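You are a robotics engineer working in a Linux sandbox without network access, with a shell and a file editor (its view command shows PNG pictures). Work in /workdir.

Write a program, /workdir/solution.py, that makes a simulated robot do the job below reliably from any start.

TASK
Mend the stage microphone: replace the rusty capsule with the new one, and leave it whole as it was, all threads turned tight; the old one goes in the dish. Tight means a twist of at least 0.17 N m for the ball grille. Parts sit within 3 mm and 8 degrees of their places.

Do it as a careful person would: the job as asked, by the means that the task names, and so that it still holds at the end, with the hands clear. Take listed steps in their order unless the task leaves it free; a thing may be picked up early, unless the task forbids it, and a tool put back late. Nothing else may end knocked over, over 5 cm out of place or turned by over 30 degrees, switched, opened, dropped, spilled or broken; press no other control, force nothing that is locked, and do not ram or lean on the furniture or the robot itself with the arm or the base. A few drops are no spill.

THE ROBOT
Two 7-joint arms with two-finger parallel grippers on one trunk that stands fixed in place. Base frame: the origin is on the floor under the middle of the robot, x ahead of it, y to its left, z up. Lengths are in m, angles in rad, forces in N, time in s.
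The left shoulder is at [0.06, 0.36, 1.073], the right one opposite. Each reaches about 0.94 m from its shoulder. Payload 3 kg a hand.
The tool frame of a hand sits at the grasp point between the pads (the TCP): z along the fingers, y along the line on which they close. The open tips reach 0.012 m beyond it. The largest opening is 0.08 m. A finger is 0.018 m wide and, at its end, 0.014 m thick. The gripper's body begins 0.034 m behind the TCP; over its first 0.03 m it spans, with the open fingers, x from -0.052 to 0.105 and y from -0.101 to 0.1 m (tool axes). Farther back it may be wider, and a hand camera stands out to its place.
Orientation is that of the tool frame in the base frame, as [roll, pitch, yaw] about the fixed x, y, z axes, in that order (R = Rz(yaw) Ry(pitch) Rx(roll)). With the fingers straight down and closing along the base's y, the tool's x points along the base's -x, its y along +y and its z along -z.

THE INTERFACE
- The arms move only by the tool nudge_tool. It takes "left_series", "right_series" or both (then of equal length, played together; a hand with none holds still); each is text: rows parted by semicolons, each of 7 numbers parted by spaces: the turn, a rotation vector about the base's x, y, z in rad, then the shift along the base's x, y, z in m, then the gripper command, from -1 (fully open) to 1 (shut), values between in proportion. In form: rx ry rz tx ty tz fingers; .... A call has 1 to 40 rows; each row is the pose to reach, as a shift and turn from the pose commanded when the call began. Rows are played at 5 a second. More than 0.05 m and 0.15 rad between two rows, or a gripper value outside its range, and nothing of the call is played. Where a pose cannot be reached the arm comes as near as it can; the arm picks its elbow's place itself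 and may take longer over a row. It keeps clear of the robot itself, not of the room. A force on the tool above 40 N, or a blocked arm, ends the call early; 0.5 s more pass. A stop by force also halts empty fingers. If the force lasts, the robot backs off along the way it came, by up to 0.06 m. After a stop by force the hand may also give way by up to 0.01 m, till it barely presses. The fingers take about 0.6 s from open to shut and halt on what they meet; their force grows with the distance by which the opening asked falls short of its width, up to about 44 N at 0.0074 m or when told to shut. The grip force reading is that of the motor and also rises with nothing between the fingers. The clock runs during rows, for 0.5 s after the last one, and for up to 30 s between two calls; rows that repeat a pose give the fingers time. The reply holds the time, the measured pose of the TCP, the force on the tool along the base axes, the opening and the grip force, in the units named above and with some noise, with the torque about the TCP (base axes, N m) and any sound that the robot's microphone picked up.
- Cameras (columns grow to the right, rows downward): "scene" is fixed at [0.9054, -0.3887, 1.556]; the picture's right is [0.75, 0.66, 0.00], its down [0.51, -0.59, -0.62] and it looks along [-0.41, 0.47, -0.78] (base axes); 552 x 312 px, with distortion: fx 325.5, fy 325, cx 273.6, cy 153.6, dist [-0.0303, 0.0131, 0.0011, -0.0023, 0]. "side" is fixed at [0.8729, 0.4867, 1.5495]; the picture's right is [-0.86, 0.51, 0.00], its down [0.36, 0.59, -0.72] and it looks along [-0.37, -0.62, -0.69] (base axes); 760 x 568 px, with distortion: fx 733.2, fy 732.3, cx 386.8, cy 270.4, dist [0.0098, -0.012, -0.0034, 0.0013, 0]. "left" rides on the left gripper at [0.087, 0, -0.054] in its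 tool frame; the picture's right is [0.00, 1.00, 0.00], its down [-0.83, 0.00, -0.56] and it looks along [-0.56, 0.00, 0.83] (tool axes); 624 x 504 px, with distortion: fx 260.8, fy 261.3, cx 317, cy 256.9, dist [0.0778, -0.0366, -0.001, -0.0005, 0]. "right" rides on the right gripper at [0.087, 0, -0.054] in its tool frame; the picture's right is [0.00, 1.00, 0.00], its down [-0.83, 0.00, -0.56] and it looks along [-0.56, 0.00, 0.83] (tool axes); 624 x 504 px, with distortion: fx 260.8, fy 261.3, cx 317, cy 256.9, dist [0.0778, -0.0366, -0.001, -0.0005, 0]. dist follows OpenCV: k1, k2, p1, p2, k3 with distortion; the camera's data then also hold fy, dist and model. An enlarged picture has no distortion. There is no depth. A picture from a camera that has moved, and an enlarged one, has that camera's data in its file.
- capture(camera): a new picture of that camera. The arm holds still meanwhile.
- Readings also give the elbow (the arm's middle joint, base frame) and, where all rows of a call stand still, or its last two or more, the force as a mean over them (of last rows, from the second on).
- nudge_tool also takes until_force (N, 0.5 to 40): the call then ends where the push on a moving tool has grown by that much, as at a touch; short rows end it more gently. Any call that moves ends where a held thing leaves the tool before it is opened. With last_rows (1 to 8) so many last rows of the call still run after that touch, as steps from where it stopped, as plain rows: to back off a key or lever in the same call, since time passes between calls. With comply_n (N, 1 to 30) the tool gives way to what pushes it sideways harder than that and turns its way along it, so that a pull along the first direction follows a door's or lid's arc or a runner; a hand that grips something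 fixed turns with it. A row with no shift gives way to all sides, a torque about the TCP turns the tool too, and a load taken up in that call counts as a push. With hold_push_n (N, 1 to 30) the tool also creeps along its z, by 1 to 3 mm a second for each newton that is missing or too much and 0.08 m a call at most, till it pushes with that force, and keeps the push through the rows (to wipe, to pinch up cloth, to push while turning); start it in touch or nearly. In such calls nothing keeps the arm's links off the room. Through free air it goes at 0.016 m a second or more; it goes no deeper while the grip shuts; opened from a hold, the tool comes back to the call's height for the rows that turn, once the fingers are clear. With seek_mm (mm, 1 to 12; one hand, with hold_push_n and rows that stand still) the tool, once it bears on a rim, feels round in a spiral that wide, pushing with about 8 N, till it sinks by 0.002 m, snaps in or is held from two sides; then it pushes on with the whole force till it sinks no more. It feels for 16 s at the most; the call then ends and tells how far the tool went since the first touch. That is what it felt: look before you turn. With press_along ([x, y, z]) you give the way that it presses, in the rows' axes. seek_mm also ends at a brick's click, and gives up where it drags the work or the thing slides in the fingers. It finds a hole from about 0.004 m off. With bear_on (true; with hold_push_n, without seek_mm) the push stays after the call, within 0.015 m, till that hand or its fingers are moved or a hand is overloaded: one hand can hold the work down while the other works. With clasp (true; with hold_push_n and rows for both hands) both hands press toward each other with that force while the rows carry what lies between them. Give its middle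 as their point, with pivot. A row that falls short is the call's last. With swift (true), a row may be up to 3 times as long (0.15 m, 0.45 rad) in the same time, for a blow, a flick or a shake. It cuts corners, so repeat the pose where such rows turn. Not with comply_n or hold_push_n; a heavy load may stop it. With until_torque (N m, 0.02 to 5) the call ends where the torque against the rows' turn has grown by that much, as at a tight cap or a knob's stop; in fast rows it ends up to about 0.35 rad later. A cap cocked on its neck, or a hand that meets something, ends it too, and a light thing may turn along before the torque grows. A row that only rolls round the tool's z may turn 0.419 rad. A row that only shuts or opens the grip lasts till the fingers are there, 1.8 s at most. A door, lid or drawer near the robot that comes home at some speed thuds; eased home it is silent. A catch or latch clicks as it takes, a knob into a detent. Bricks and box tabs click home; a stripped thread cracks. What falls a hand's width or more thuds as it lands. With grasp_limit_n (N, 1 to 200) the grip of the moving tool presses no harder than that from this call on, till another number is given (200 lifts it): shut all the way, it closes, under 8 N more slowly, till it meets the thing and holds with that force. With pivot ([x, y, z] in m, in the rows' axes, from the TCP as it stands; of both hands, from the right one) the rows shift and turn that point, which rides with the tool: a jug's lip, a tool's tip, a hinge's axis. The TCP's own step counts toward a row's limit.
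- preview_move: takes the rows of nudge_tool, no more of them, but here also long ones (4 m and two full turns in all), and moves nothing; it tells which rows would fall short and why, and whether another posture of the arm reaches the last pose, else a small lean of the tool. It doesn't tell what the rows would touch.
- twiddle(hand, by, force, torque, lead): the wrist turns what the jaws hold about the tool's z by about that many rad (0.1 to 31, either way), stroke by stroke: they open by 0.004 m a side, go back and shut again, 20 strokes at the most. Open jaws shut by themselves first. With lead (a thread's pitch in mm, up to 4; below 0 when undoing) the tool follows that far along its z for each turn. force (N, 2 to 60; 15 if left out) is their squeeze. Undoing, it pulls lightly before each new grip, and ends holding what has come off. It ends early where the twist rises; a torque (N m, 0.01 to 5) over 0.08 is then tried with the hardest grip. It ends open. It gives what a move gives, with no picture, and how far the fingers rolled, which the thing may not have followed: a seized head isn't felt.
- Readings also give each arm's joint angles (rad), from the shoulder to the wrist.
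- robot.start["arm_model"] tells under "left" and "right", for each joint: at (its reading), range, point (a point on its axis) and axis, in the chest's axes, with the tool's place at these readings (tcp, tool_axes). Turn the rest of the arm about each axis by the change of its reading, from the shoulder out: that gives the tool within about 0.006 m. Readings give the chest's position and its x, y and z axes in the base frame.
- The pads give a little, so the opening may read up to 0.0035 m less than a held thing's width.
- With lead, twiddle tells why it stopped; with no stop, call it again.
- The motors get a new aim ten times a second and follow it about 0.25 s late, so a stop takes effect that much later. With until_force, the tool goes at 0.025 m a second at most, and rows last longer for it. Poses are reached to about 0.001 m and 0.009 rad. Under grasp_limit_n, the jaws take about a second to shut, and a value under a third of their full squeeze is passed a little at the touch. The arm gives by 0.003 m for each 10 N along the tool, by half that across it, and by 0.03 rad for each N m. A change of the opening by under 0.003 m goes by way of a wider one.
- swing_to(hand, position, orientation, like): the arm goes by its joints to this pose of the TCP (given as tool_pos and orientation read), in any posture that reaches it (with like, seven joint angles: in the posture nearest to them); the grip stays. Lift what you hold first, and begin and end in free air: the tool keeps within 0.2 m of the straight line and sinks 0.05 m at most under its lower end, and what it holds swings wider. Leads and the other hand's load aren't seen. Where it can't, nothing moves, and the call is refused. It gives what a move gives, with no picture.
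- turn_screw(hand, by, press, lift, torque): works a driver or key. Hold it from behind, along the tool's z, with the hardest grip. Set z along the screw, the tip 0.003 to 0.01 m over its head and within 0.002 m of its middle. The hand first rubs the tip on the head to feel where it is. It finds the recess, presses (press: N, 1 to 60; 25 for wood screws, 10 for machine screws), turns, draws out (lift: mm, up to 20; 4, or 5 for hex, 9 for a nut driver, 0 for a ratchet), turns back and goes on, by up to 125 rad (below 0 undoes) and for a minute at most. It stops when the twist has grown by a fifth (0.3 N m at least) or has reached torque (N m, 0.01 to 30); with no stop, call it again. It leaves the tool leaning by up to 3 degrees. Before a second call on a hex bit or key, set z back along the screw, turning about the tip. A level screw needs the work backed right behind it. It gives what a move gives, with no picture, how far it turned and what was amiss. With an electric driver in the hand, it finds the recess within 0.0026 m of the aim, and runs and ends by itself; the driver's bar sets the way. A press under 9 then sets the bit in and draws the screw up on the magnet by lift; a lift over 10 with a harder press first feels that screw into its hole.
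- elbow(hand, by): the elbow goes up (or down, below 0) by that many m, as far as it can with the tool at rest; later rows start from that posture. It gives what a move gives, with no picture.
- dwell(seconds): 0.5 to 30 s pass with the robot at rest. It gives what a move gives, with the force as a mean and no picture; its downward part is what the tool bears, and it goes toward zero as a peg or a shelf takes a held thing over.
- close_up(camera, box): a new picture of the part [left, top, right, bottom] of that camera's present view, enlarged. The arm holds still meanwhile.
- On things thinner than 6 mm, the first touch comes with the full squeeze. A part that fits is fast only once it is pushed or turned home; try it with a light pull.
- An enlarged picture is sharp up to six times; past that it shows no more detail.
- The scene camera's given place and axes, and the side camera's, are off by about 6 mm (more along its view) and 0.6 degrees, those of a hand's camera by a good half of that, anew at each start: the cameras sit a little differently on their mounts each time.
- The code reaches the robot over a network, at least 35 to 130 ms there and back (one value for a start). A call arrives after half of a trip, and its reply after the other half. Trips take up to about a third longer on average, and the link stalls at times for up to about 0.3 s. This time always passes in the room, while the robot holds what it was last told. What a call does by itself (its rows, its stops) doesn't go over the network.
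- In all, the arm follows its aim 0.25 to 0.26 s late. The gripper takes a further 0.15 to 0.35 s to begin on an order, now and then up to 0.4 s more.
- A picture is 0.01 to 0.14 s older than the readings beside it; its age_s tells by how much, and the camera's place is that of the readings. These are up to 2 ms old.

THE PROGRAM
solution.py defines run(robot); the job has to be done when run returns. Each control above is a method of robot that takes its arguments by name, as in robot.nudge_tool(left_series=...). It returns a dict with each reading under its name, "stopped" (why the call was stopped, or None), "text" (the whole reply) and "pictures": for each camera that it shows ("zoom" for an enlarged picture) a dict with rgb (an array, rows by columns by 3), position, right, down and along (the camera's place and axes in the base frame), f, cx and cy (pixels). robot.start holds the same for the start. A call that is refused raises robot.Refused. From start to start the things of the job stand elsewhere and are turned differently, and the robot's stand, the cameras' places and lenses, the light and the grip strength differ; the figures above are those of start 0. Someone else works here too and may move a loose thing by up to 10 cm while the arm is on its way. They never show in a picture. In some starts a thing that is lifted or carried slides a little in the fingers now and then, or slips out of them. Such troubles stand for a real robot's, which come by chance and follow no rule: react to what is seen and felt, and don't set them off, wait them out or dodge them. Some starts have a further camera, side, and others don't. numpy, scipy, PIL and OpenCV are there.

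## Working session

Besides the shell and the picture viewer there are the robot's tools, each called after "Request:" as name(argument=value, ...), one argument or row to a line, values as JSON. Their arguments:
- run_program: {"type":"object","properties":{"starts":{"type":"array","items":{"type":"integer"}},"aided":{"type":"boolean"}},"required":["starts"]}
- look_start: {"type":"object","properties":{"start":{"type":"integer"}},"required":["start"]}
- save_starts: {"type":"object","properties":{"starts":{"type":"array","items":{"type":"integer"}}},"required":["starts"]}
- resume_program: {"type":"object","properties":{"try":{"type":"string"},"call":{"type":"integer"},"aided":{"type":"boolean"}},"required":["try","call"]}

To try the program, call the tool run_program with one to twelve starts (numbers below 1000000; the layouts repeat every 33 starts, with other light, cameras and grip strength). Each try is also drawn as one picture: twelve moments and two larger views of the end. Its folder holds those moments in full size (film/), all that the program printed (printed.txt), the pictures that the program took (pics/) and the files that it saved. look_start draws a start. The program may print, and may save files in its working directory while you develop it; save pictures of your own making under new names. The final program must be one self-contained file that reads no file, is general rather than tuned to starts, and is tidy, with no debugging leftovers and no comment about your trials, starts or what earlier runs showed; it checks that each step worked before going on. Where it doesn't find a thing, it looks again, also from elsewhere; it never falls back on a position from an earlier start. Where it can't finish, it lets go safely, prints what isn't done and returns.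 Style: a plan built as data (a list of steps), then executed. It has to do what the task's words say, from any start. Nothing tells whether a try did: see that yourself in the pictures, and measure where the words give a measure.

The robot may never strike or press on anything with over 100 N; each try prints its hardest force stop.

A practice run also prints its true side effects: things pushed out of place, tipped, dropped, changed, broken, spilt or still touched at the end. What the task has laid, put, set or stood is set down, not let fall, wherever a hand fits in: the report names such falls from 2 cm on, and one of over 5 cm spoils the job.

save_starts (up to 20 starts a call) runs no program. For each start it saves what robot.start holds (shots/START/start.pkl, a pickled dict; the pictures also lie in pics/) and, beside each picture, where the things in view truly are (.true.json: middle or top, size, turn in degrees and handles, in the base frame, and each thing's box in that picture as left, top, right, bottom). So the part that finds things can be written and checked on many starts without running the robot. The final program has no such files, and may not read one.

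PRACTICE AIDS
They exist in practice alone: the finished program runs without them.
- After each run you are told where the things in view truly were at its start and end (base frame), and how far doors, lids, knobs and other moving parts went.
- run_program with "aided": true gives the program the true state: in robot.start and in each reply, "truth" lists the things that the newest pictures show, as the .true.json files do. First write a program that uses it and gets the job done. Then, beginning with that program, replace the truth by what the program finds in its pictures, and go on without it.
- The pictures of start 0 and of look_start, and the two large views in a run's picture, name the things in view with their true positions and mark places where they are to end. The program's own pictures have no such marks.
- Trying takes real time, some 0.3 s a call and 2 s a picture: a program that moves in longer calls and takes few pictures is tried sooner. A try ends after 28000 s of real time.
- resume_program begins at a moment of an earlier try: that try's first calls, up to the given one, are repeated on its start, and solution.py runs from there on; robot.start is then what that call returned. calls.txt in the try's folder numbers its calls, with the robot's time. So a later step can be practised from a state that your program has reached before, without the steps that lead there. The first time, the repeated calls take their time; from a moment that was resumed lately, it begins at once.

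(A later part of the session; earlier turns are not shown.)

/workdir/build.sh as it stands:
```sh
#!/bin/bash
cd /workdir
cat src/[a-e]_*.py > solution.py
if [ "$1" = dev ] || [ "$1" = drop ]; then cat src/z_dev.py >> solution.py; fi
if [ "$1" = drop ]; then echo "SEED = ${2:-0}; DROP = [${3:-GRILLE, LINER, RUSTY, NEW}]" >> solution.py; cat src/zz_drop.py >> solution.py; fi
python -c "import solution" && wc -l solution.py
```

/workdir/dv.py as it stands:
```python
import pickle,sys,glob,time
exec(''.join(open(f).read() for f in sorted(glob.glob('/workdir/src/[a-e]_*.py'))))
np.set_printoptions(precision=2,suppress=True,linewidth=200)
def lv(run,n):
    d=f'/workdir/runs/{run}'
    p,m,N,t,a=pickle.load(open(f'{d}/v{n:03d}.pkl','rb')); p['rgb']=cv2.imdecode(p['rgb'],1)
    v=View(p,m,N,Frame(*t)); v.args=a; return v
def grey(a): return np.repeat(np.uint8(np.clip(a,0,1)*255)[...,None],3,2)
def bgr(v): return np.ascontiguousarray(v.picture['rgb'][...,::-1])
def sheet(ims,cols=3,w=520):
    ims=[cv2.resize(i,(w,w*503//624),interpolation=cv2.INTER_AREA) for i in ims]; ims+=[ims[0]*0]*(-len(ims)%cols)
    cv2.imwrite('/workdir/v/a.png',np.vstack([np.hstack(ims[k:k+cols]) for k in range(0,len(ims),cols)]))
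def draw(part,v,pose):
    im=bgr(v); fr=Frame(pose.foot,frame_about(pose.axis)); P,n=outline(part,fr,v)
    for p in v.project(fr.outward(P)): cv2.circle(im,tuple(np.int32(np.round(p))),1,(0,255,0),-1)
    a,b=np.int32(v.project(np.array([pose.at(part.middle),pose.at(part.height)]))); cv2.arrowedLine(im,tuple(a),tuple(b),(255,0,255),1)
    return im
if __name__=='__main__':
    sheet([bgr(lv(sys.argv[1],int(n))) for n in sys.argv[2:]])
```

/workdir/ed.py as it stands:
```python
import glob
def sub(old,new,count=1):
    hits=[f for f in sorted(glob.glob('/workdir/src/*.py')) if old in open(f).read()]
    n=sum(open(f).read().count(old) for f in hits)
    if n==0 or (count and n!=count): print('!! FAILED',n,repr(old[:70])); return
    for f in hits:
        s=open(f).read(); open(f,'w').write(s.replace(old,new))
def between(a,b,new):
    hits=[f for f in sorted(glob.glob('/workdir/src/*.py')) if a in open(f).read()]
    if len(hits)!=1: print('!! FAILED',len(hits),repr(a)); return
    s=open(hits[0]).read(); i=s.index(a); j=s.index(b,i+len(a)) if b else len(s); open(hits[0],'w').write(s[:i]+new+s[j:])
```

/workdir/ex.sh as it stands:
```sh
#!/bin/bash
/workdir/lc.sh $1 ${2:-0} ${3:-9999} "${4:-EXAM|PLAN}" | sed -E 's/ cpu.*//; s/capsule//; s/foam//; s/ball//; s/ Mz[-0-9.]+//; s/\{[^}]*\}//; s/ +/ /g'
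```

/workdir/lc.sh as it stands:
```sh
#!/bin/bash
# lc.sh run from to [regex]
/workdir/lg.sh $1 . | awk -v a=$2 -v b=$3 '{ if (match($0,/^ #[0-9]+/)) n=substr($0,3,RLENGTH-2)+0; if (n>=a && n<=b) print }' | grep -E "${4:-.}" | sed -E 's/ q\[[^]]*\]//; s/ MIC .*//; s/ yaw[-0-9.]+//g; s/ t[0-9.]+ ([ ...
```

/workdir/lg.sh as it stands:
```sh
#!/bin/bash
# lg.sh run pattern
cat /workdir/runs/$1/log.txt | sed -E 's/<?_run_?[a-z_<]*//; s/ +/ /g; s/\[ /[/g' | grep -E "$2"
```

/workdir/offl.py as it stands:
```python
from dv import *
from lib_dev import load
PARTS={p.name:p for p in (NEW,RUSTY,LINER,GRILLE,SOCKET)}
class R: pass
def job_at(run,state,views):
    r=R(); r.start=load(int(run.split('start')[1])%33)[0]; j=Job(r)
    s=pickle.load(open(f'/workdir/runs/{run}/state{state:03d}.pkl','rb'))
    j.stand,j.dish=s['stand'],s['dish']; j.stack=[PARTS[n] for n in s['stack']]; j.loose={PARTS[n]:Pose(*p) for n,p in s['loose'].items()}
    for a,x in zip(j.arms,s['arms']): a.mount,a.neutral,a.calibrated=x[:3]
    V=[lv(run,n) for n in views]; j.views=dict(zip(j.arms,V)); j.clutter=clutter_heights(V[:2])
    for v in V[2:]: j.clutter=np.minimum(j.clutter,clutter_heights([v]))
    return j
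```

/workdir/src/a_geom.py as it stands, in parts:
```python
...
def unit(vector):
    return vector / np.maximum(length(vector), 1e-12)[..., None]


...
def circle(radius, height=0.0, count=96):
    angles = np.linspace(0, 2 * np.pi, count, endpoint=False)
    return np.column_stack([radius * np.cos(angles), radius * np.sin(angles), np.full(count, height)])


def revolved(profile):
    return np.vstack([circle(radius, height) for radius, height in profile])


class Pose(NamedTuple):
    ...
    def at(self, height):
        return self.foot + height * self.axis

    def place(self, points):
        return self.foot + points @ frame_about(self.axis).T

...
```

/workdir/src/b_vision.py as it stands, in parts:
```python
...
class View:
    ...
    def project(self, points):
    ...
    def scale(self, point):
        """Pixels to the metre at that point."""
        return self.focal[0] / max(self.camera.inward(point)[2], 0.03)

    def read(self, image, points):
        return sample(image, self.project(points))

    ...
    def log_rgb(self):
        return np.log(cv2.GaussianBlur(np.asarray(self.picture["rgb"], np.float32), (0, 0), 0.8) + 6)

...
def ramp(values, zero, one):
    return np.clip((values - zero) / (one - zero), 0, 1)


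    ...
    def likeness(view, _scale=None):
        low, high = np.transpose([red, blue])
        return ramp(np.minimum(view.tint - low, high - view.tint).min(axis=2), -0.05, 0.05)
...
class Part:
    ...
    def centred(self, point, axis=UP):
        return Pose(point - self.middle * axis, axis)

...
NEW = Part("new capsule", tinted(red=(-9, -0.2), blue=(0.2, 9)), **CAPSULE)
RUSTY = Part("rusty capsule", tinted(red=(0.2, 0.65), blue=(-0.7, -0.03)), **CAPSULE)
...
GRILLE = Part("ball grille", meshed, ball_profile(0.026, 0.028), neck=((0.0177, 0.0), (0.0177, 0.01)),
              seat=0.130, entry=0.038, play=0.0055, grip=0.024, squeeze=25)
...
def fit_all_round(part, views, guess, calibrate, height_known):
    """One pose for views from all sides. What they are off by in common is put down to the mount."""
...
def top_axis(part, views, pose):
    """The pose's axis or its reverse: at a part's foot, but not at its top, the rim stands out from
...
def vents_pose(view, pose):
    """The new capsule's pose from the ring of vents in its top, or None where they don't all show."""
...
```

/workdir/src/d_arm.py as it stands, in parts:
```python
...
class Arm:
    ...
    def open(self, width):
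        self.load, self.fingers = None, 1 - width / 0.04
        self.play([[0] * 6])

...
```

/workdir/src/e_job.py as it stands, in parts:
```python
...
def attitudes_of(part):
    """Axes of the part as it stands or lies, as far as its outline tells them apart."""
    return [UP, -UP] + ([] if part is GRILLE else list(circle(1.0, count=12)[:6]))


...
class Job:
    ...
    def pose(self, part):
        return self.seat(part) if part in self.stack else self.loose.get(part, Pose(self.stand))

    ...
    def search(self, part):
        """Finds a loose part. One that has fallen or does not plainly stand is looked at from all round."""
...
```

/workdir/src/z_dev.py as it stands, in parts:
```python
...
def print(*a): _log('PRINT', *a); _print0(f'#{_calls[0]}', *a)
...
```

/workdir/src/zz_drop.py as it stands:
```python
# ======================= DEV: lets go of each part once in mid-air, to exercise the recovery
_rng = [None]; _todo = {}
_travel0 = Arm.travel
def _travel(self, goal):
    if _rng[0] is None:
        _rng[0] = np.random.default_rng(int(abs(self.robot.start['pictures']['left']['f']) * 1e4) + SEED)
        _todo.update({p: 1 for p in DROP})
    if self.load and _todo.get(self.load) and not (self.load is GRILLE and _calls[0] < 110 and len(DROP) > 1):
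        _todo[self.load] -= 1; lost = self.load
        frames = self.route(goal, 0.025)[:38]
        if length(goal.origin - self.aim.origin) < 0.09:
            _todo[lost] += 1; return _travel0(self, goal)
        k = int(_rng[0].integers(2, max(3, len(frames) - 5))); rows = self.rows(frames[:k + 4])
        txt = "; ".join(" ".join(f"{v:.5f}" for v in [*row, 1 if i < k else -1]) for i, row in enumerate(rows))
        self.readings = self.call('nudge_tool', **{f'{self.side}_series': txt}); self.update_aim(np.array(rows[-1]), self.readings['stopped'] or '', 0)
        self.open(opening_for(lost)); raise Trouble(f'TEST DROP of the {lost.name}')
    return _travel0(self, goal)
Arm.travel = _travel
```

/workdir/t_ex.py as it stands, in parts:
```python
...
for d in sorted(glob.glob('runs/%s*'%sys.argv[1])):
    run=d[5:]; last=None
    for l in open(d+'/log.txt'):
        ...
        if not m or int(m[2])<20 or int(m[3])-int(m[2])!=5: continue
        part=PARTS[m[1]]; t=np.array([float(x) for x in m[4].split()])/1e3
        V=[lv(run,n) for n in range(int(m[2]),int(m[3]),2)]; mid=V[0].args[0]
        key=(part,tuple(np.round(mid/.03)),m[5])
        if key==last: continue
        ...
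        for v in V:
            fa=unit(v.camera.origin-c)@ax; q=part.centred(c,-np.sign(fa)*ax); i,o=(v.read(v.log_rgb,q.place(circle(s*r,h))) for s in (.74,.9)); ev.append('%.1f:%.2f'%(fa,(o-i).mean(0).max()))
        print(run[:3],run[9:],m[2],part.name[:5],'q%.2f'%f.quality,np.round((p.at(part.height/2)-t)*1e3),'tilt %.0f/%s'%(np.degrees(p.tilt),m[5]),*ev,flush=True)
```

```bash
cd /workdir && cat > t_a.py <<'EOF'
from dv import *
ims=[]
for run,n in (('027_start15',81),('027_start24',78),('027_start21',80),('028_start31',80)):
    V=[lv(run,k) for k in (n,n+2,n+4)]; mid=V[0].args[0]
    f=max((fit_all_round(NEW,V,NEW.centred(mid,a),False,False) for a in attitudes_of(NEW)),key=lambda e:e.quality)
    c=f.pose.at(NEW.middle); p=NEW.centred(c,top_axis(NEW,V,f.pose))
    for v in V:
        im=bgr(v); m=np.int32(v.project(c)); h=int(0.024*v.scale(c))
        fa=unit(v.camera.origin-c)@p.axis
        out=[]
        for q in (p,NEW.centred(c,-p.axis)):
            pts=v.project(q.place(revolved(NEW.neck)))
            body=np.zeros(im.shape[:2],np.uint8); neck=body.copy()
            cv2.fillConvexPoly(body,cv2.convexHull(np.int32(v.project(q.place(NEW.points)))),1)
            cv2.fillConvexPoly(neck,cv2.convexHull(np.int32(pts)),1)
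            like=NEW.likeness(v)
            front=(v.camera.origin-q.at(0.009))@q.axis<0
            out.append('%s in:%.2f out:%s'%('F' if front else 'B',like[(neck&body)>0].mean(),np.round(v.log_rgb[(neck>body)].mean(0),1)))
        print(run,'%.1f'%fa,*out,sep=' | ')
        ims.append(im[max(m[1]-h,0):m[1]+h,max(m[0]-h,0):m[0]+h])
ims=[cv2.resize(i,(240,240)) for i in ims]
cv2.imwrite('v/a.png',np.vstack([np.hstack(ims[:6]),np.hstack(ims[6:])]))
EOF
python t_a.py
```

```text
027_start15 | 0.4 | B in:0.97 out:[4.1 3.8 3.5] | F in:0.90 out:[4.2 3.9 3.8]
027_start15 | -0.0 | B in:1.00 out:[4.3 4.  3.9] | B in:0.96 out:[4.2 3.9 3.8]
027_start15 | -0.4 | F in:0.01 out:[3.7 3.4 3.2] | B in:0.97 out:[4.3 4.1 4. ]
027_start24 | -0.4 | F in:0.03 out:[4.2 3.9 3.7] | B in:0.96 out:[3.9 3.7 3.6]
027_start24 | -0.0 | B in:0.81 out:[4.6 4.4 4.1] | B in:1.00 out:[3.9 3.6 3.5]
027_start24 | 0.2 | B in:1.00 out:[4.5 4.3 4. ] | F in:0.62 out:[4.1 3.9 3.7]
027_start21 | 0.4 | B in:1.00 out:[4.6 4.3 4.1] | F in:0.86 out:[3.5 3.1 2.7]
027_start21 | -0.5 | F in:0.01 out:[4.  3.7 3.5] | B in:1.00 out:[4.1 3.8 3.5]
027_start21 | 0.1 | B in:0.86 out:[4.4 4.1 3.8] | F in:0.90 out:[4.  3.7 3.5]
028_start31 | 0.1 | B in:0.96 out:[3.9 3.5 3.1] | F in:1.00 out:[3.9 3.6 3.4]
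028_start31 | 0.4 | B in:1.00 out:[4.1 3.8 3.6] | F in:0.90 out:[3.9 3.6 3.4]
028_start31 | -0.5 | F in:0.01 out:[3.7 3.3 2.9] | B in:0.94 out:[4.2 4.  3.8]
```

View /workdir/v/a.png

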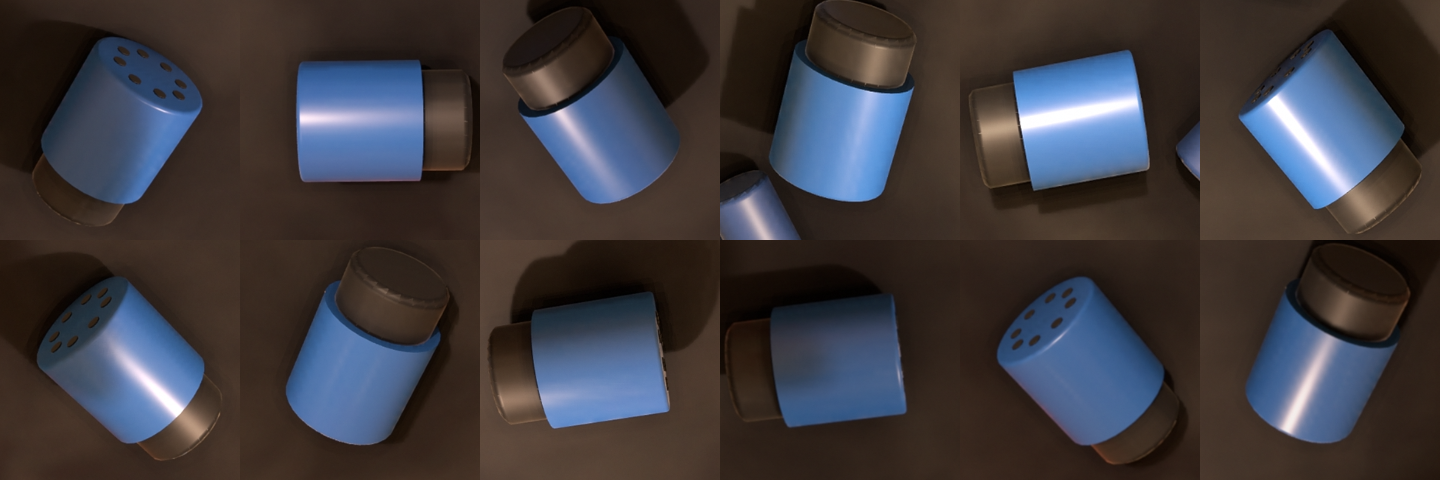

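```bash
cd /workdir && cat > e_.py <<'EOF'
from ed import *
between('def top_axis(','def vents_pose(','''def top_axis(part, views, pose):
    """The pose's axis or its reverse: within the rim of a part's foot, but not of its top, there is
    something darker or of another colour."""
    radius, height = GRILLE.neck[0] if part is GRILLE else part.profile[0]
    middle, evidence = pose.at(part.middle), 0
    for view in views:
        facing = unit(view.camera.origin - middle) @ pose.axis
        foot_first = part.centred(middle, -np.sign(facing) * pose.axis)
        inner, rim = (foot_first.place(circle(share * radius, height)) for share in (0.74, 0.9))
        darker = (view.read(view.log_rgb, rim) - view.read(view.log_rgb, inner)).mean(axis=0).max()
        unlike = 1 - view.read(part.likeness(view, view.scale(middle)), inner).mean()
        evidence += facing ** 3 * (0.5 - max(ramp(darker, 0, 0.3), unlike))
    return pose.axis if evidence > 0 else -pose.axis


''')
EOF
python e_.py
sed -i "s/ev.append('%.1f:%.2f'%(fa,(o-i).mean(0).max()))/ev.append('%.1f:%.2f,%.2f'%(fa,(o-i).mean(0).max(),1-v.read(part.likeness(v,v.scale(c)),q.place(circle(.74*r,h))).mean()))/" t_ex.py
sed -i "s/run=d\[5:\]; last=None/run=d[5:]; last=None\n    if run=='027_start20': continue/" t_ex.py
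(python t_ex.py '02[4567]' > /tmp/o1.txt 2>&1 &  python t_ex.py '028' > /tmp/o2.txt 2>&1; wait); cat /tmp/o1.txt /tmp/o2.txt | sed -E 's/\[[^]]*\]//' | cut -c1-110
```

```text
024 17 35 foam  q0.99  tilt 180/180 -0.8:1.84,0.21 -0.8:1.01,0.00 -0.8:2.04,0.22
024 17 61 rusty q0.95  tilt 91/90 -0.5:-0.13,1.00 0.1:0.07,0.23 0.3:0.06,0.10
026 17 31 ball  q0.77  tilt 37/37 0.8:-0.12,0.34 0.8:-0.11,0.36 0.4:-0.01,0.79
026 17 54 foam  q1.00  tilt 180/180 -0.8:1.96,0.22 -0.8:1.27,0.02 -0.8:2.10,0.18
026 17 162 foam  q0.07  tilt 94/90 0.4:-0.14,0.84 0.0:-0.06,0.97 -0.4:-0.18,0.91
027 15 35 foam  q0.96  tilt 0/0 0.9:-0.01,0.00 0.9:-0.02,0.00 0.9:-0.00,0.00
027 15 58 rusty q0.98  tilt 180/180 -0.9:0.23,1.00 -0.9:0.16,1.00 -0.9:0.20,0.94
027 15 81 new c q0.83  tilt 91/90 0.4:0.07,0.07 -0.0:-0.24,0.00 -0.4:0.16,1.00
027 16 35 foam  q0.74  tilt 180/0 -0.9:0.00,1.00 -0.9:0.18,0.00 -0.9:0.00,1.00
027 16 58 rusty q0.96  tilt 91/90 -0.4:0.31,0.99 0.5:-0.00,0.01 -0.1:0.26,0.64
027 16 97 new c q1.00  tilt 0/0 0.9:-0.01,0.00 0.9:0.00,0.00 0.9:-0.00,0.02
027 16 135 rusty q0.87  tilt 91/90 -0.7:0.12,0.52 -0.2:0.38,0.82 0.1:0.04,0.19
027 21 34 foam  q1.00  tilt 0/0 0.8:-0.00,0.06 0.8:0.12,0.00 0.9:-0.01,0.00
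027 21 57 rusty q1.00  tilt 0/0 0.8:0.02,0.02 0.8:-0.00,0.00 0.9:0.01,0.00
027 21 80 new c q0.83  tilt 91/90 0.4:0.05,0.10 -0.5:0.37,1.00 0.1:-0.02,0.08
027 23 36 foam  q0.79  tilt 0/0 0.9:-0.00,0.00 0.9:0.02,0.00 0.9:-0.05,0.00
027 23 59 rusty q0.91  tilt 91/90 0.5:-0.00,0.03 -0.0:-0.08,0.00 -0.3:-0.09,0.99
027 24 32 foam  q0.89  tilt 0/0 0.9:0.00,0.73 0.9:0.11,0.01 0.9:-0.00,0.19
027 24 55 rusty q0.94  tilt 91/90 -0.3:0.13,0.99 0.1:0.04,0.22 0.2:0.01,0.22
027 24 78 new c q0.96  tilt 91/90 -0.4:0.17,1.00 -0.0:-0.16,0.02 0.2:0.06,0.24
027 24 162 rusty q0.77  tilt 90/90 -0.2:0.25,0.72 -0.4:0.29,0.95 0.4:0.05,0.69
028 27 34 foam  q0.99  tilt 0/0 0.9:-0.00,0.00 0.9:0.00,0.00 0.9:-0.01,0.00
028 27 177 rusty q0.07  tilt 86/90 -0.0:0.01,0.56 -0.1:-0.46,0.10 0.4:0.06,0.40
028 28 36 foam  q1.00  tilt 0/0 0.9:0.00,0.00 0.9:0.00,0.00 0.9:-0.00,0.00
028 28 58 rusty q0.87  tilt 91/90 0.1:-0.03,0.28 0.3:-0.06,0.08 -0.5:0.03,0.93
028 29 36 foam  q0.88  tilt 180/0 -0.9:0.00,0.63 -0.9:0.00,0.91 -0.9:0.00,0.09
028 29 58 rusty q0.91  tilt 91/90 0.2:0.06,0.11 -0.5:0.08,1.00 0.2:0.05,0.03
028 29 83 new c q0.75  tilt 179/180 -0.9:0.38,1.00 -0.9:0.51,1.00 -0.9:0.33,1.00
028 29 203 ball  q0.68  tilt 0/0 0.9:-0.20,0.21 0.9:-0.15,0.19 0.9:-0.23,0.17
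028 29 231 rusty q0.81  tilt 90/90 -0.1:0.42,0.41 -0.2:0.23,0.90 0.3:0.08,0.05
028 30 33 foam  q1.00  tilt 0/0 0.9:0.00,0.00 0.9:-0.00,0.00 0.9:0.00,0.00
028 30 55 rusty q0.99  tilt 0/0 0.9:-0.00,0.00 0.9:-0.01,0.00 0.9:0.03,0.00
028 30 81 new c q1.00  tilt 0/0 0.9:-0.01,0.00 0.9:0.00,0.00 0.9:0.01,0.00
028 30 111 ball  q0.67  tilt 137/138 -0.8:1.11,0.95 -0.3:-0.06,0.24 -0.8:1.39,0.95
028 31 35 foam  q1.00  tilt 0/0 0.9:0.00,0.00 0.9:-0.01,0.00 0.9:0.00,0.00
028 31 57 rusty q0.84  tilt 92/90 -0.6:0.26,0.65 -0.5:0.33,0.89 0.1:0.05,0.09
028 31 80 new c q0.99  tilt 90/90 0.1:-0.03,0.00 0.4:-0.00,0.00 -0.5:0.22,1.00
028 31 112 ball  q0.51  tilt 149/151 -0.8:0.59,0.99 -0.7:0.72,0.98 -1.0:0.99,0.96
028 31 130 ball  q0.64  tilt 149/151 -0.8:0.78,1.00 -0.7:0.73,0.99 -1.0:1.19,0.96
028 32 35 foam  q0.99  tilt 0/0 0.9:-0.01,0.00 0.9:0.12,0.00 0.9:-0.00,0.00
028 32 57 rusty q0.97  tilt 1/0 0.9:-0.01,0.00 0.9:0.04,0.00 0.9:0.00,0.00
028 32 80 new c q1.00  tilt 0/0 0.9:0.01,0.00 0.9:-0.00,0.00 0.9:0.02,0.01
028 32 109 ball  q0.73  tilt 0/0 0.9:-0.19,0.19 0.9:-0.16,0.17 0.9:-0.15,0.15
```

```bash
cd /workdir && cat > e_.py <<'EOF'
from ed import *
between('def top_axis(','def vents_pose(','''def top_axis(part, views, pose):
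    """The pose's axis or its reverse. At a part's foot, but not at its top, the rim stands out from
    what lies within it: a plug of another colour, or a dark hollow."""
    radius, height = GRILLE.neck[0] if part is GRILLE else part.profile[0]
    middle, evidence = pose.at(part.middle), 0
    for view in views:
        image = part.likeness(view) if part in (NEW, RUSTY) else view.log_rgb
        facing = unit(view.camera.origin - middle) @ pose.axis
        foot_first = part.centred(middle, -np.sign(facing) * pose.axis)
        inner, rim = (view.read(image, foot_first.place(circle(share * radius, height))) for share in (0.74, 0.9))
        evidence += facing ** 3 * (0.5 - ramp((rim - inner).mean(axis=0).max(), 0, 0.4))
    return pose.axis if evidence > 0 else -pose.axis


''')
EOF
python e_.py
python - <<'EOF'
s=open('/workdir/t_ex.py').read()
s=s.replace("i,o=(v.read(v.log_rgb,","i,o=(v.read(part.likeness(v) if part in (NEW,RUSTY) else v.log_rgb,").replace("'%.1f:%.2f,%.2f'%(fa,(o-i).mean(0).max(),1-v.read(part.likeness(v,v.scale(c)),q.place(circle(.74*r,h))).mean())","'%.1f:%.2f'%(fa,(o-i).mean(0).max())")
s=s.replace("part=PARTS[m[1]];","part=PARTS[m[1]]\n        if len(sys.argv)>2 and not re.search(sys.argv[2],part.name): continue\n        pass;")
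open('/workdir/t_ex.py','w').write(s)
EOF
(python t_ex.py '02[4567]' caps > /tmp/o1.txt 2>&1 &  python t_ex.py '028' caps > /tmp/o2.txt 2>&1; wait); cat /tmp/o1.txt /tmp/o2.txt | cut -c1-110
```

```text
024 17 61 rusty q0.95 [ 0. -1.  0.] tilt 91/90 -0.5:0.60 0.1:0.03 0.3:-0.10
027 15 58 rusty q0.98 [-0.  1.  0.] tilt 180/180 -0.9:0.58 -0.9:0.58 -0.9:0.52
027 15 81 new c q0.83 [-1.  1.  0.] tilt 91/90 0.4:0.07 -0.0:-0.01 -0.4:0.58
027 16 58 rusty q0.96 [-1. -1. -0.] tilt 91/90 -0.4:0.59 0.5:0.01 -0.1:0.25
027 16 97 new c q1.00 [-1. -0.  1.] tilt 0/0 0.9:0.00 0.9:0.00 0.9:-0.01
027 16 135 rusty q0.87 [-1. -1. -0.] tilt 91/90 -0.7:0.46 -0.2:0.44 0.1:-0.15
027 21 57 rusty q1.00 [-0. -1. -0.] tilt 0/0 0.8:0.02 0.8:0.00 0.9:0.00
027 21 80 new c q0.83 [-1. -0. -0.] tilt 91/90 0.4:0.10 -0.5:0.60 0.1:-0.01
027 23 59 rusty q0.91 [-0. -1. -0.] tilt 91/90 0.5:0.03 -0.0:-0.04 -0.3:0.55
027 24 55 rusty q0.94 [ 1. -0.  1.] tilt 91/90 -0.3:0.58 0.1:0.01 0.2:-0.06
027 24 78 new c q0.96 [0. 0. 1.] tilt 91/90 -0.4:0.60 -0.0:-0.03 0.2:0.04
027 24 162 rusty q0.77 [ 0.  0. -0.] tilt 90/90 -0.2:0.38 -0.4:0.58 0.4:0.02
028 27 177 rusty q0.07 [  39. -169.  782.] tilt 86/90 -0.0:0.00 -0.1:-0.12 0.4:0.00
028 28 58 rusty q0.87 [-1. -1.  0.] tilt 91/90 0.1:0.06 0.3:0.08 -0.5:0.44
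028 29 58 rusty q0.91 [ 1. -1. -0.] tilt 91/90 0.2:-0.01 -0.5:0.59 0.2:-0.03
028 29 83 new c q0.75 [ 1. -1. -1.] tilt 179/180 -0.9:0.57 -0.9:0.56 -0.9:0.57
028 29 231 rusty q0.81 [ 1. -0. -1.] tilt 90/90 -0.1:0.10 -0.2:0.52 0.3:-0.14
028 30 55 rusty q0.99 [0. 0. 1.] tilt 0/0 0.9:0.00 0.9:0.00 0.9:0.00
028 30 81 new c q1.00 [ 1. -0.  1.] tilt 0/0 0.9:0.00 0.9:0.00 0.9:0.00
028 31 57 rusty q0.84 [ 0. -1.  0.] tilt 92/90 -0.6:0.25 -0.5:0.47 0.1:0.02
028 31 80 new c q0.99 [ 0. -0. -0.] tilt 90/90 0.1:-0.00 0.4:0.00 -0.5:0.59
028 32 57 rusty q0.97 [-0. -1. -0.] tilt 1/0 0.9:0.00 0.9:0.00 0.9:0.00
028 32 80 new c q1.00 [ 0. -1.  0.] tilt 0/0 0.9:0.00 0.9:0.00 0.9:-0.01
```

```bash
cd /workdir && ./build.sh drop 2
```

```text
1469 solution.py
```

Request:
run_program(
  starts=[30,31],
  aided=true,
)

```text
start 30: the program ran to its end; ended at 708 s after 449 calls; force stops 0; side effects: sm rusty was dropped, not set down; picture: runs/029_start30/film.png
truly, at the start (base frame, m): stage microphone handle middle [0.833, 0.325, 0.82], turned -89.0 degrees; new capsule middle [0.803, 0.107, 0.766], turned -171.0 degrees; ball grille middle [0.833, 0.325, 0.907], turned -89.0 degrees; scrap top [0.84, 0.005, 0.754], turned -90.0 degrees
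truly, at the end (base frame, m): stage microphone handle middle [0.833, 0.325, 0.82], turned -89.0 degrees; new capsule middle [0.803, 0.107, 0.766], turned -171.0 degrees; foam liner middle [0.75, 0.566, 0.764], turned 16.0 degrees; ball grille middle [0.748, 0.453, 0.777], turned 25.0 degrees; rusty capsule middle [0.979, 0.765, 0.762], turned 165.0 degrees; scrap top [0.84, 0.005, 0.754], turned -90.0 degrees
truly, parts that move: charger switch turns from -12 (shut) to 12 (open) degrees: -12 at the start, -12 to -12 on the way, -12 at the end; second spring contact slides from 0 (shut) to 4 (open) mm: -0 at the start, -0 to -0 on the way, -0 at the end; first spring contact slides from 0 (shut) to 4 (open) mm: -0 at the start, -0 to -0 on the way, -0 at the end; copy button slides from 0 (shut) to 2 (open) mm: -0 at the start, -0 to -0 on the way, -0 at the end; top drawer unit drawer slides from 0 (shut) to 405 (open) mm: 0 at the start, 0 to 0 on the way, 0 at the end; dock switch turns from -12 (shut) to 12 (open) degrees: -12 at the start, -12 to -12 on the way, -12 at the end
#89 While trying to set the liner aside: TEST DROP of the foam liner.
#159 While trying to put the rusty capsule in the dish: TEST DROP of the rusty capsule.
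#198 While trying to put the rusty capsule in the dish: not found: rusty capsule.
#247 While trying to put the rusty capsule in the dish: not found: rusty capsule.
#297 While trying to put the rusty capsule in the dish: not found: rusty capsule.
#346 While trying to put the rusty capsule in the dish: not found: rusty capsule.
#395 While trying to put the rusty capsule in the dish: not found: rusty capsule.
#445 While trying to put the rusty capsule in the dish: not found: rusty capsule.
#449 Not done: put the rusty capsule in the dish; plug the new capsule in; put the liner back; put the grille back; screw the grille tight; see that the rusty capsule is still in the dish; draw the hands back.

start 31: the program ran to its end; ended at 789 s after 446 calls; force stops 0; side effects: none; picture: runs/029_start31/film.png
truly, at the start (base frame, m): stage microphone handle middle [0.697, 0.234, 0.82], turned -98.0 degrees; new capsule middle [0.777, 0.054, 0.766], turned 3.0 degrees; ball grille middle [0.697, 0.234, 0.907], turned -98.0 degrees; scrap top [0.74, -0.045, 0.754], turned -90.0 degrees
truly, at the end (base frame, m): stage microphone handle middle [0.699, 0.234, 0.82], turned -102.0 degrees; new capsule middle [0.699, 0.234, 0.897], turned 11.0 degrees; ball grille middle [0.699, 0.234, 0.907], turned -59.0 degrees; rusty capsule middle [0.73, -0.042, 0.77], turned -17.0 degrees; scrap top [0.74, -0.045, 0.754], turned -90.0 degrees
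truly, parts that move: charger switch turns from -12 (shut) to 12 (open) degrees: -12 at the start, -12 to -12 on the way, -12 at the end; second spring contact slides from 0 (shut) to 4 (open) mm: -0 at the start, -0 to -0 on the way, -0 at the end; first spring contact slides from 0 (shut) to 4 (open) mm: -0 at the start, -0 to -0 on the way, -0 at the end; copy button slides from 0 (shut) to 2 (open) mm: -0 at the start, -0 to -0 on the way, -0 at the end; top drawer unit drawer slides from 0 (shut) to 405 (open) mm: 0 at the start, 0 to 0 on the way, 0 at the end; dock switch turns from -12 (shut) to 12 (open) degrees: -12 at the start, -12 to -12 on the way, -12 at the end
#90 While trying to set the liner aside: TEST DROP of the foam liner.
#135 While trying to put the rusty capsule in the dish: TEST DROP of the rusty capsule.
#183 While trying to plug the new capsule in: TEST DROP of the new capsule.
#217 While trying to plug the new capsule in: the new capsule has slipped out of the fingers.
#301 While trying to plug the new capsule in: the new capsule is sliding out of the fingers.
#351 While trying to put the grille back: TEST DROP of the ball grille.
#440 The ball grille was tightened with 0.44 N m.
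#446 The microphone is mended, and the rusty capsule is in the dish.
```

```bash
cd /workdir && ./ex.sh 029_start31 345 440; ./build.sh drop 3 "GRILLE"
```

```text
 EXAMINE grille views 152 157 [708.95 317.43 776.52] [0. 0. 1.] tilt0 TRUE [709. 318. 777.] z0.75 tilt0
 PLAN grille left in_hand [0.34 0. -0.94] lean20 camz0.34 direct True cost0.8 2.0
1469 solution.py
```

Request:
run_program(
  starts=[1,3,5,7,9,11],
  aided=true,
)

```text
start 1: the program ran to its end; ended at 303 s after 316 calls; force stops 0; side effects: sm grille on the floor; picture: runs/030_start1/film.png
truly, at the start (base frame, m): stage microphone handle middle [0.785, 0.199, 0.82], turned -117.0 degrees; new capsule middle [0.786, 0.039, 0.766], turned -22.0 degrees; ball grille middle [0.785, 0.199, 0.907], turned -117.0 degrees; scrap top [0.84, -0.095, 0.754], turned -90.0 degrees
truly, at the end (base frame, m): stage microphone handle middle [0.785, 0.199, 0.82], turned -117.0 degrees; new capsule middle [0.786, 0.039, 0.766], turned -22.0 degrees; foam liner middle [0.784, 0.2, 0.904], turned -117.0 degrees; ball grille middle [0.627, 0.283, 0.026], turned -117.0 degrees; scrap top [0.84, -0.095, 0.754], turned -90.0 degrees
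truly, parts that move: charger switch turns from -12 (shut) to 12 (open) degrees: -12 at the start, -12 to -12 on the way, -12 at the end; second spring contact slides from 0 (shut) to 4 (open) mm: -0 at the start, -0 to -0 on the way, -0 at the end; first spring contact slides from 0 (shut) to 4 (open) mm: -0 at the start, -0 to -0 on the way, -0 at the end; dock switch turns from -12 (shut) to 12 (open) degrees: -12 at the start, -12 to -12 on the way, -12 at the end
#75 While trying to set the grille aside: TEST DROP of the ball grille.
#113 While trying to set the grille aside: not found: ball grille.
#152 While trying to set the grille aside: not found: ball grille.
#192 While trying to set the grille aside: not found: ball grille.
#231 While trying to set the grille aside: not found: ball grille.
#271 While trying to set the grille aside: not found: ball grille.
#310 While trying to set the grille aside: not found: ball grille.
#316 Not done: set the grille aside; set the liner aside; put the rusty capsule in the dish; plug the new capsule in; put the liner back; put the grille back; screw the grille tight; see that the rusty capsule is still in the dish; draw the hands back.

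start 3: the program ran to its end; ended at 1724 s after 991 calls; force stops 0; side effects: none; picture: runs/030_start3/film.png
truly, at the start (base frame, m): stage microphone handle middle [0.773, 0.223, 0.82], turned -57.0 degrees; new capsule middle [0.73, 0.085, 0.766], turned 48.0 degrees; ball grille middle [0.773, 0.223, 0.907], turned -57.0 degrees; scrap top [0.79, -0.045, 0.754], turned -90.0 degrees
truly, at the end (base frame, m): stage microphone handle middle [0.773, 0.222, 0.82], turned -55.0 degrees; new capsule middle [0.773, 0.221, 0.897], turned 79.0 degrees; foam liner middle [0.773, 0.222, 0.903], turned -12.0 degrees; ball grille middle [0.71, 0.487, 0.777], turned -178.0 degrees; rusty capsule middle [0.794, -0.048, 0.77], turned -84.0 degrees; scrap top [0.79, -0.045, 0.754], turned -90.0 degrees
truly, parts that move: charger switch turns from -12 (shut) to 12 (open) degrees: -12 at the start, -12 to -12 on the way, -12 at the end; second spring contact slides from 0 (shut) to 4 (open) mm: -0 at the start, -0 to -0 on the way, -0 at the end; first spring contact slides from 0 (shut) to 4 (open) mm: -0 at the start, -0 to -0 on the way, -0 at the end; copy button slides from 0 (shut) to 2 (open) mm: -0 at the start, -0 to -0 on the way, -0 at the end; top drawer unit drawer slides from 0 (shut) to 405 (open) mm: 0 at the start, 0 to 0 on the way, 0 at the end; dock switch turns from -12 (shut) to 12 (open) degrees: -12 at the start, -12 to -12 on the way, -12 at the end
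#75 While trying to set the grille aside: TEST DROP of the ball grille.
#201 While trying to set the grille aside: no hand can bring the ball grille to its place.
#250 While trying to set the grille aside: the views of the ball grille do not agree.
#379 While trying to set the grille aside: no hand can bring the ball grille to its place.
#509 While trying to set the grille aside: no hand can bring the ball grille to its place.
#656 While trying to put the grille back: the ball grille did not go on.
#717 While trying to put the grille back: the ball grille found nothing to stand on.
#768 While trying to put the grille back: the ball grille found nothing to stand on.
#820 While trying to put the grille back: the ball grille did not go on.
#880 While trying to put the grille back: the ball grille found nothing to stand on.
#931 While trying to put the grille back: the ball grille found nothing to stand on.
#981 While trying to put the grille back: the ball grille found nothing to stand on.
#991 Not done: put the grille back; screw the grille tight; see that the rusty capsule is still in the dish; draw the hands back.

start 5: the program ran to its end; ended at 327 s after 325 calls; force stops 0; side effects: sm grille on the floor; picture: runs/030_start5/film.png
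truly, at the start (base frame, m): stage microphone handle middle [0.721, 0.093, 0.82], turned -124.0 degrees; new capsule middle [0.717, -0.04, 0.766], turned 146.0 degrees; ball grille middle [0.721, 0.093, 0.907], turned -124.0 degrees; scrap top [0.79, -0.145, 0.754], turned -90.0 degrees; dish middle [0.79, -0.145, 0.761], turned -90.0 degrees
truly, at the end (base frame, m): stage microphone handle middle [0.721, 0.093, 0.82], turned -124.0 degrees; new capsule middle [0.717, -0.04, 0.766], turned 146.0 degrees; foam liner middle [0.722, 0.093, 0.904], turned -122.0 degrees; ball grille middle [0.383, 0.142, 0.025], turned -52.0 degrees; scrap top [0.79, -0.145, 0.754], turned -90.0 degrees
truly, parts that move: charger switch turns from -12 (shut) to 12 (open) degrees: -12 at the start, -12 to -12 on the way, -12 at the end; second spring contact slides from 0 (shut) to 4 (open) mm: -0 at the start, -0 to -0 on the way, -0 at the end; first spring contact slides from 0 (shut) to 4 (open) mm: -0 at the start, -0 to -0 on the way, -0 at the end; copy button slides from 0 (shut) to 2 (open) mm: -0 at the start, -0 to -0 on the way, -0 at the end; dock switch turns from -12 (shut) to 12 (open) degrees: -12 at the start, -12 to -12 on the way, -12 at the end
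#83 While trying to set the grille aside: TEST DROP of the ball grille.
#121 While trying to set the grille aside: not found: ball grille.
#160 While trying to set the grille aside: not found: ball grille.
#199 While trying to set the grille aside: not found: ball grille.
#242 While trying to set the grille aside: not found: ball grille.
#281 While trying to set the grille aside: not found: ball grille.
#321 While trying to set the grille aside: not found: ball grille.
#325 Not done: set the grille aside; set the liner aside; put the rusty capsule in the dish; plug the new capsule in; put the liner back; put the grille back; screw the grille tight; see that the rusty capsule is still in the dish; draw the hands back.

start 7: the program ran to its end; ended at 1569 s after 906 calls; force stops 0; side effects: none; picture: runs/030_start7/film.png
truly, at the start (base frame, m): stage microphone handle middle [0.733, 0.075, 0.82], turned -66.0 degrees; new capsule middle [0.769, -0.078, 0.766], turned 10.0 degrees; ball grille middle [0.733, 0.075, 0.907], turned -66.0 degrees; scrap top [0.74, -0.195, 0.754], turned -90.0 degrees; dish middle [0.74, -0.195, 0.761], turned -90.0 degrees
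truly, at the end (base frame, m): stage microphone handle middle [0.732, 0.073, 0.82], turned -64.0 degrees; new capsule middle [0.733, 0.073, 0.897], turned 25.0 degrees; foam liner middle [0.733, 0.072, 0.903], turned -70.0 degrees; ball grille middle [0.67, 0.189, 0.776], turned 105.0 degrees; rusty capsule middle [0.728, -0.184, 0.77], turned -93.0 degrees; scrap top [0.74, -0.195, 0.754], turned -90.0 degrees
truly, parts that move: charger switch turns from -12 (shut) to 12 (open) degrees: -12 at the start, -12 to -12 on the way, -12 at the end; second spring contact slides from 0 (shut) to 4 (open) mm: -0 at the start, -0 to -0 on the way, -0 at the end; first spring contact slides from 0 (shut) to 4 (open) mm: -0 at the start, -0 to -0 on the way, -0 at the end; copy button slides from 0 (shut) to 2 (open) mm: -0 at the start, -0 to -0 on the way, -0 at the end; top drawer unit drawer slides from 0 (shut) to 405 (open) mm: 0 at the start, 0 to 0 on the way, 0 at the end; dock switch turns from -12 (shut) to 12 (open) degrees: -12 at the start, -12 to -12 on the way, -12 at the end
#74 While trying to set the grille aside: TEST DROP of the ball grille.
#182 While trying to set the grille aside: the ball grille has slipped out of the fingers.
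#241 While trying to set the grille aside: the ball grille is sliding out of the fingers.
#367 While trying to set the grille aside: no hand can bring the ball grille to its place.
#576 While trying to put the grille back: the ball grille found nothing to stand on.
#625 While trying to put the grille back: the ball grille found nothing to stand on.
#674 While trying to put the grille back: the ball grille found nothing to stand on.
#725 While trying to put the grille back: the ball grille did not go on.
#786 While trying to put the grille back: the ball grille did not go on.
#799 While trying to put the grille back: the ball grille has slipped out of the fingers.
#902 While trying to put the grille back: the fingers did not close on the ball grille.
#906 Not done: put the grille back; screw the grille tight; see that the rusty capsule is still in the dish; draw the hands back.

start 9: the program ran to its end; ended at 534 s after 285 calls; force stops 0; side effects: none; picture: runs/030_start9/film.png
truly, at the start (base frame, m): stage microphone handle middle [0.768, 0.089, 0.82], turned -42.0 degrees; new capsule middle [0.744, -0.056, 0.766], turned -165.0 degrees; ball grille middle [0.768, 0.089, 0.907], turned -42.0 degrees; scrap top [0.79, -0.145, 0.754], turned -90.0 degrees
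truly, at the end (base frame, m): stage microphone handle middle [0.767, 0.089, 0.82], turned -42.0 degrees; new capsule middle [0.767, 0.09, 0.897], turned -106.0 degrees; ball grille middle [0.767, 0.089, 0.907], turned 14.0 degrees; rusty capsule middle [0.784, -0.141, 0.766], turned 51.0 degrees; scrap top [0.795, -0.148, 0.754], turned -90.0 degrees
truly, parts that move: charger switch turns from -12 (shut) to 12 (open) degrees: -12 at the start, -12 to -12 on the way, -12 at the end; second spring contact slides from 0 (shut) to 4 (open) mm: -0 at the start, -0 to -0 on the way, -0 at the end; first spring contact slides from 0 (shut) to 4 (open) mm: -0 at the start, -0 to -0 on the way, -0 at the end; top drawer unit drawer slides from 0 (shut) to 405 (open) mm: 0 at the start, 0 to 0 on the way, 0 at the end
#74 While trying to set the grille aside: TEST DROP of the ball grille.
#140 While trying to put the rusty capsule in the dish: something is in the way of the rusty capsule.
#260 The ball grille was tightened with 0.34 N m.
#285 The microphone is mended, and the rusty capsule is in the dish.

start 11: the program ran to its end; ended at 308 s after 314 calls; force stops 0; side effects: sm grille on the floor; picture: runs/030_start11/film.png
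truly, at the start (base frame, m): stage microphone handle middle [0.801, 0.237, 0.82], turned -155.0 degrees; new capsule middle [0.684, 0.102, 0.766], turned 11.0 degrees; ball grille middle [0.801, 0.237, 0.907], turned -155.0 degrees; scrap top [0.79, 0.005, 0.754], turned -90.0 degrees; dish middle [0.79, 0.005, 0.761], turned -90.0 degrees
truly, at the end (base frame, m): stage microphone handle middle [0.802, 0.236, 0.82], turned -154.0 degrees; new capsule middle [0.684, 0.102, 0.766], turned 11.0 degrees; foam liner middle [0.803, 0.237, 0.904], turned -153.0 degrees; ball grille middle [0.641, 0.336, 0.026], turned 154.0 degrees; scrap top [0.79, 0.005, 0.754], turned -90.0 degrees
truly, parts that move: charger switch turns from -12 (shut) to 12 (open) degrees: -12 at the start, -12 to -12 on the way, -12 at the end; second spring contact slides from 0 (shut) to 4 (open) mm: -0 at the start, -0 to -0 on the way, -0 at the end; first spring contact slides from 0 (shut) to 4 (open) mm: -0 at the start, -0 to -0 on the way, -0 at the end
#74 While trying to set the grille aside: TEST DROP of the ball grille.
#112 While trying to set the grille aside: not found: ball grille.
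#151 While trying to set the grille aside: not found: ball grille.
#190 While trying to set the grille aside: not found: ball grille.
#229 While trying to set the grille aside: not found: ball grille.
#270 While trying to set the grille aside: not found: ball grille.
#309 While trying to set the grille aside: not found: ball grille.
#314 Not done: set the grille aside; set the liner aside; put the rusty capsule in the dish; plug the new capsule in; put the liner back; put the grille back; screw the grille tight; see that the rusty capsule is still in the dish; draw the hands back.
```

```bash
cd /workdir && for r in 1 5 11; do ./lc.sh 030_start$r 68 84 '^ #.*(travel|move|open)|PLAN' | sed -E 's/ err.* w/ w/' | head -9; echo; done; ./ex.sh 030_start3 75 520
```

```text
 #68 l move<pick<fetch<set_aside n15 p[784.1 199.5 908.3] w0.0677 {'until_force': 4}
 #70 l move<lift<pick<fetch<set_aside n18 p[783.3 200.1 953.2] w0.0505 [783. 200. 955.] z0.928 tilt0
 #72 l travel<_travel<inspect<lift<pick<fetch<set_a n7 p[785.6 170.5 982.5] w0.0505 [786. 170. 984.] z0.957 tilt0
 #75 l open<_travel<set_down<set_aside n1 p[750.9 346.8 900.8] w0.067
 #76 l travel<_travel<park<survey n15 p[460.2 330.5 1204.5] w0.067

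 #68 l move<unscrew n14 p[720.6 92.9 915.9] w0.0501 {'until_force': 4}
 #69 l move<unscrew n6 p[721.1 93.6 909.4] w0.0501
 #70 l open<unscrew n1 p[720.3 94.2 909.7] w0.0672
 #71 l move<unscrew n3 p[720.1 94.3 910.6] w0.0672
 PLAN ball grille left in_hand [0.34 0. -0.94] lean20 camz0.34 direct True cost1.2 1.7 cpu0.9
 #72 l open<pick<fetch<set_aside n1 p[720.1 94.3 910.5] w0.0672
 #73 l travel<_travel<inspect<pick<fetch<set_aside n20 p[721. 78.4 994.4] w0.0672
 #74 l travel<_travel<inspect<pick<fetch<set_aside n10 p[720.6 71.2 970.5] w0.0672
 #76 l move<pick<fetch<set_aside n16 p[721.1 94. 908.4] w0.0672 {'until_force': 4}

 #69 l move<lift<pick<fetch<set_aside n18 p[803.5 236.6 951.9] w0.0504 [804. 236. 956.] z0.929 tilt0
 #71 l travel<_travel<inspect<lift<pick<fetch<set_a n6 p[802.2 236.9 989. ] w0.0504 [803. 236. 993.] z0.966 tilt0
 #74 l open<_travel<set_down<set_aside n1 p[721.9 365.2 902.9] w0.0669
 #75 l travel<_travel<park<survey n15 p[459. 329.4 1202.3] w0.0669

 EXAMINE grille views 32 37 [677.27 311.26 776.22] [-0.48 -0.08 -0.87] tilt151 TRUE [677. 311. 776.] z0.739 tilt151
 PLAN grille left in_hand [0.64 0. 0.77] lean11 camz-0.18 direct False cost1.7 6.8
 EXAMINE grille views 41 46 [688.77 361. 776.47] [0.34 0.34 -0.88] tilt151 TRUE [688. 361. 776.] z0.74 tilt151
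 PLAN grille left in_hand [-0.94 0. 0.34] lean43 camz0.67 direct False cost0.9 12.6
 EXAMINE grille views 50 55 [697.72 361.69 776.12] [0.32 0.37 -0.88] tilt151 TRUE [697. 362. 776.] z0.736 tilt151
 PLAN grille left in_hand [-0.94 0. 0.34] lean42 camz0.66 direct False cost1.0 12.7
 EXAMINE grille views 59 64 [705.49 357.67 776.4 ] [-0.12 0.5 -0.86] tilt149 TRUE [705. 358. 776.] z0.736 tilt151
 PLAN grille left in_hand [0.77 0. 0.64] lean21 camz-0.34 direct False cost1.3 13.2
 EXAMINE grille views 68 73 [708.53 424.26 775.93] [-0.58 0.47 -0.66] tilt132 TRUE [708. 425. 776.] z0.735 tilt133
 EXAMINE grille views 84 89 [708.35 424.31 776.13] [-0.59 0.48 -0.66] tilt131 TRUE [708. 425. 776.] z0.735 tilt133
 PLAN grille left in_hand [0.87 0. 0.5 ] lean16 camz-0.20 direct False cost1.3 5.9
 EXAMINE grille views 93 98 [704.81 527.4 776.43] [-0.71 0.71 0. ] tilt90 TRUE [659. 539. 776.] z0.738 tilt151
 EXAMINE grille views 109 114 [659.43 538.39 776.07] [0.32 0.38 -0.87] tilt150 TRUE [659. 539. 776.] z0.738 tilt151
 PLAN grille left in_hand [-0.94 0. 0.34] lean42 camz0.65 direct False cost1.3 6.1
 EXAMINE grille views 118 123 [688.92 402.23 776.07] [0.31 0.36 -0.88] tilt151 TRUE [688. 402. 776.] z0.737 tilt151
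 PLAN grille left in_hand [-0.94 0. 0.34] lean43 camz0.67 direct False cost1.2 12.7
 EXAMINE grille views 127 132 [705.22 365.9 776.08] [-0.45 -0.15 -0.88] tilt152 TRUE [705. 366. 776.] z0.736 tilt151
 PLAN grille left in_hand [0.64 0. 0.77] lean12 camz-0.20 direct False cost1.6 13.7
 EXAMINE grille views 136 141 [693.16 322.26 776.28] [0.25 0.43 -0.87] tilt150 TRUE [693. 323. 776.] z0.736 tilt151
 PLAN grille left in_hand [-0.94 0. 0.34] lean42 camz0.65 direct False cost1.1 12.7
 EXAMINE grille views 145 150 [685.18 321.25 776.08] [0.38 0.29 -0.88] tilt151 TRUE [685. 322. 776.] z0.74 tilt151
 EXAMINE grille views 161 166 [685.27 321.44 776.14] [0.4 0.29 -0.87] tilt150 TRUE [685. 322. 776.] z0.74 tilt151
 PLAN grille left in_hand [-0.94 0. 0.34] lean40 camz0.65 direct False cost1.3 6.1
 EXAMINE grille views 170 175 [693.89 365.82 775.85] [0.26 0.41 -0.87] tilt151 TRUE [693. 366. 776.] z0.74 tilt151
 PLAN grille left in_hand [-0.94 0. 0.34] lean42 camz0.66 direct False cost0.8 12.6
 EXAMINE grille views 179 184 [699.97 371.94 776.18] [0.02 0.51 -0.86] tilt149 TRUE [699. 372. 776.] z0.74 tilt151
 PLAN grille left in_hand [0.87 0. 0.5 ] lean31 camz-0.50 direct False cost1.4 13.2
 EXAMINE grille views 188 193 [701.33 368.8 776.2 ] [0.19 0.46 -0.87] tilt150 TRUE [701. 369. 776.] z0.736 tilt151
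 PLAN grille left in_hand [-0.94 0. 0.34] lean41 camz0.65 direct False cost1.1 12.8
 EXAMINE grille views 197 202 [691.11 387.86 776.4 ] [0.01 -0. -1. ] tilt179 TRUE [690. 388. 777.] z0.75 tilt180
 PLAN grille left in_hand [0.5 0. -0.87] lean30 camz0.50 direct True cost0.5 1.1
```

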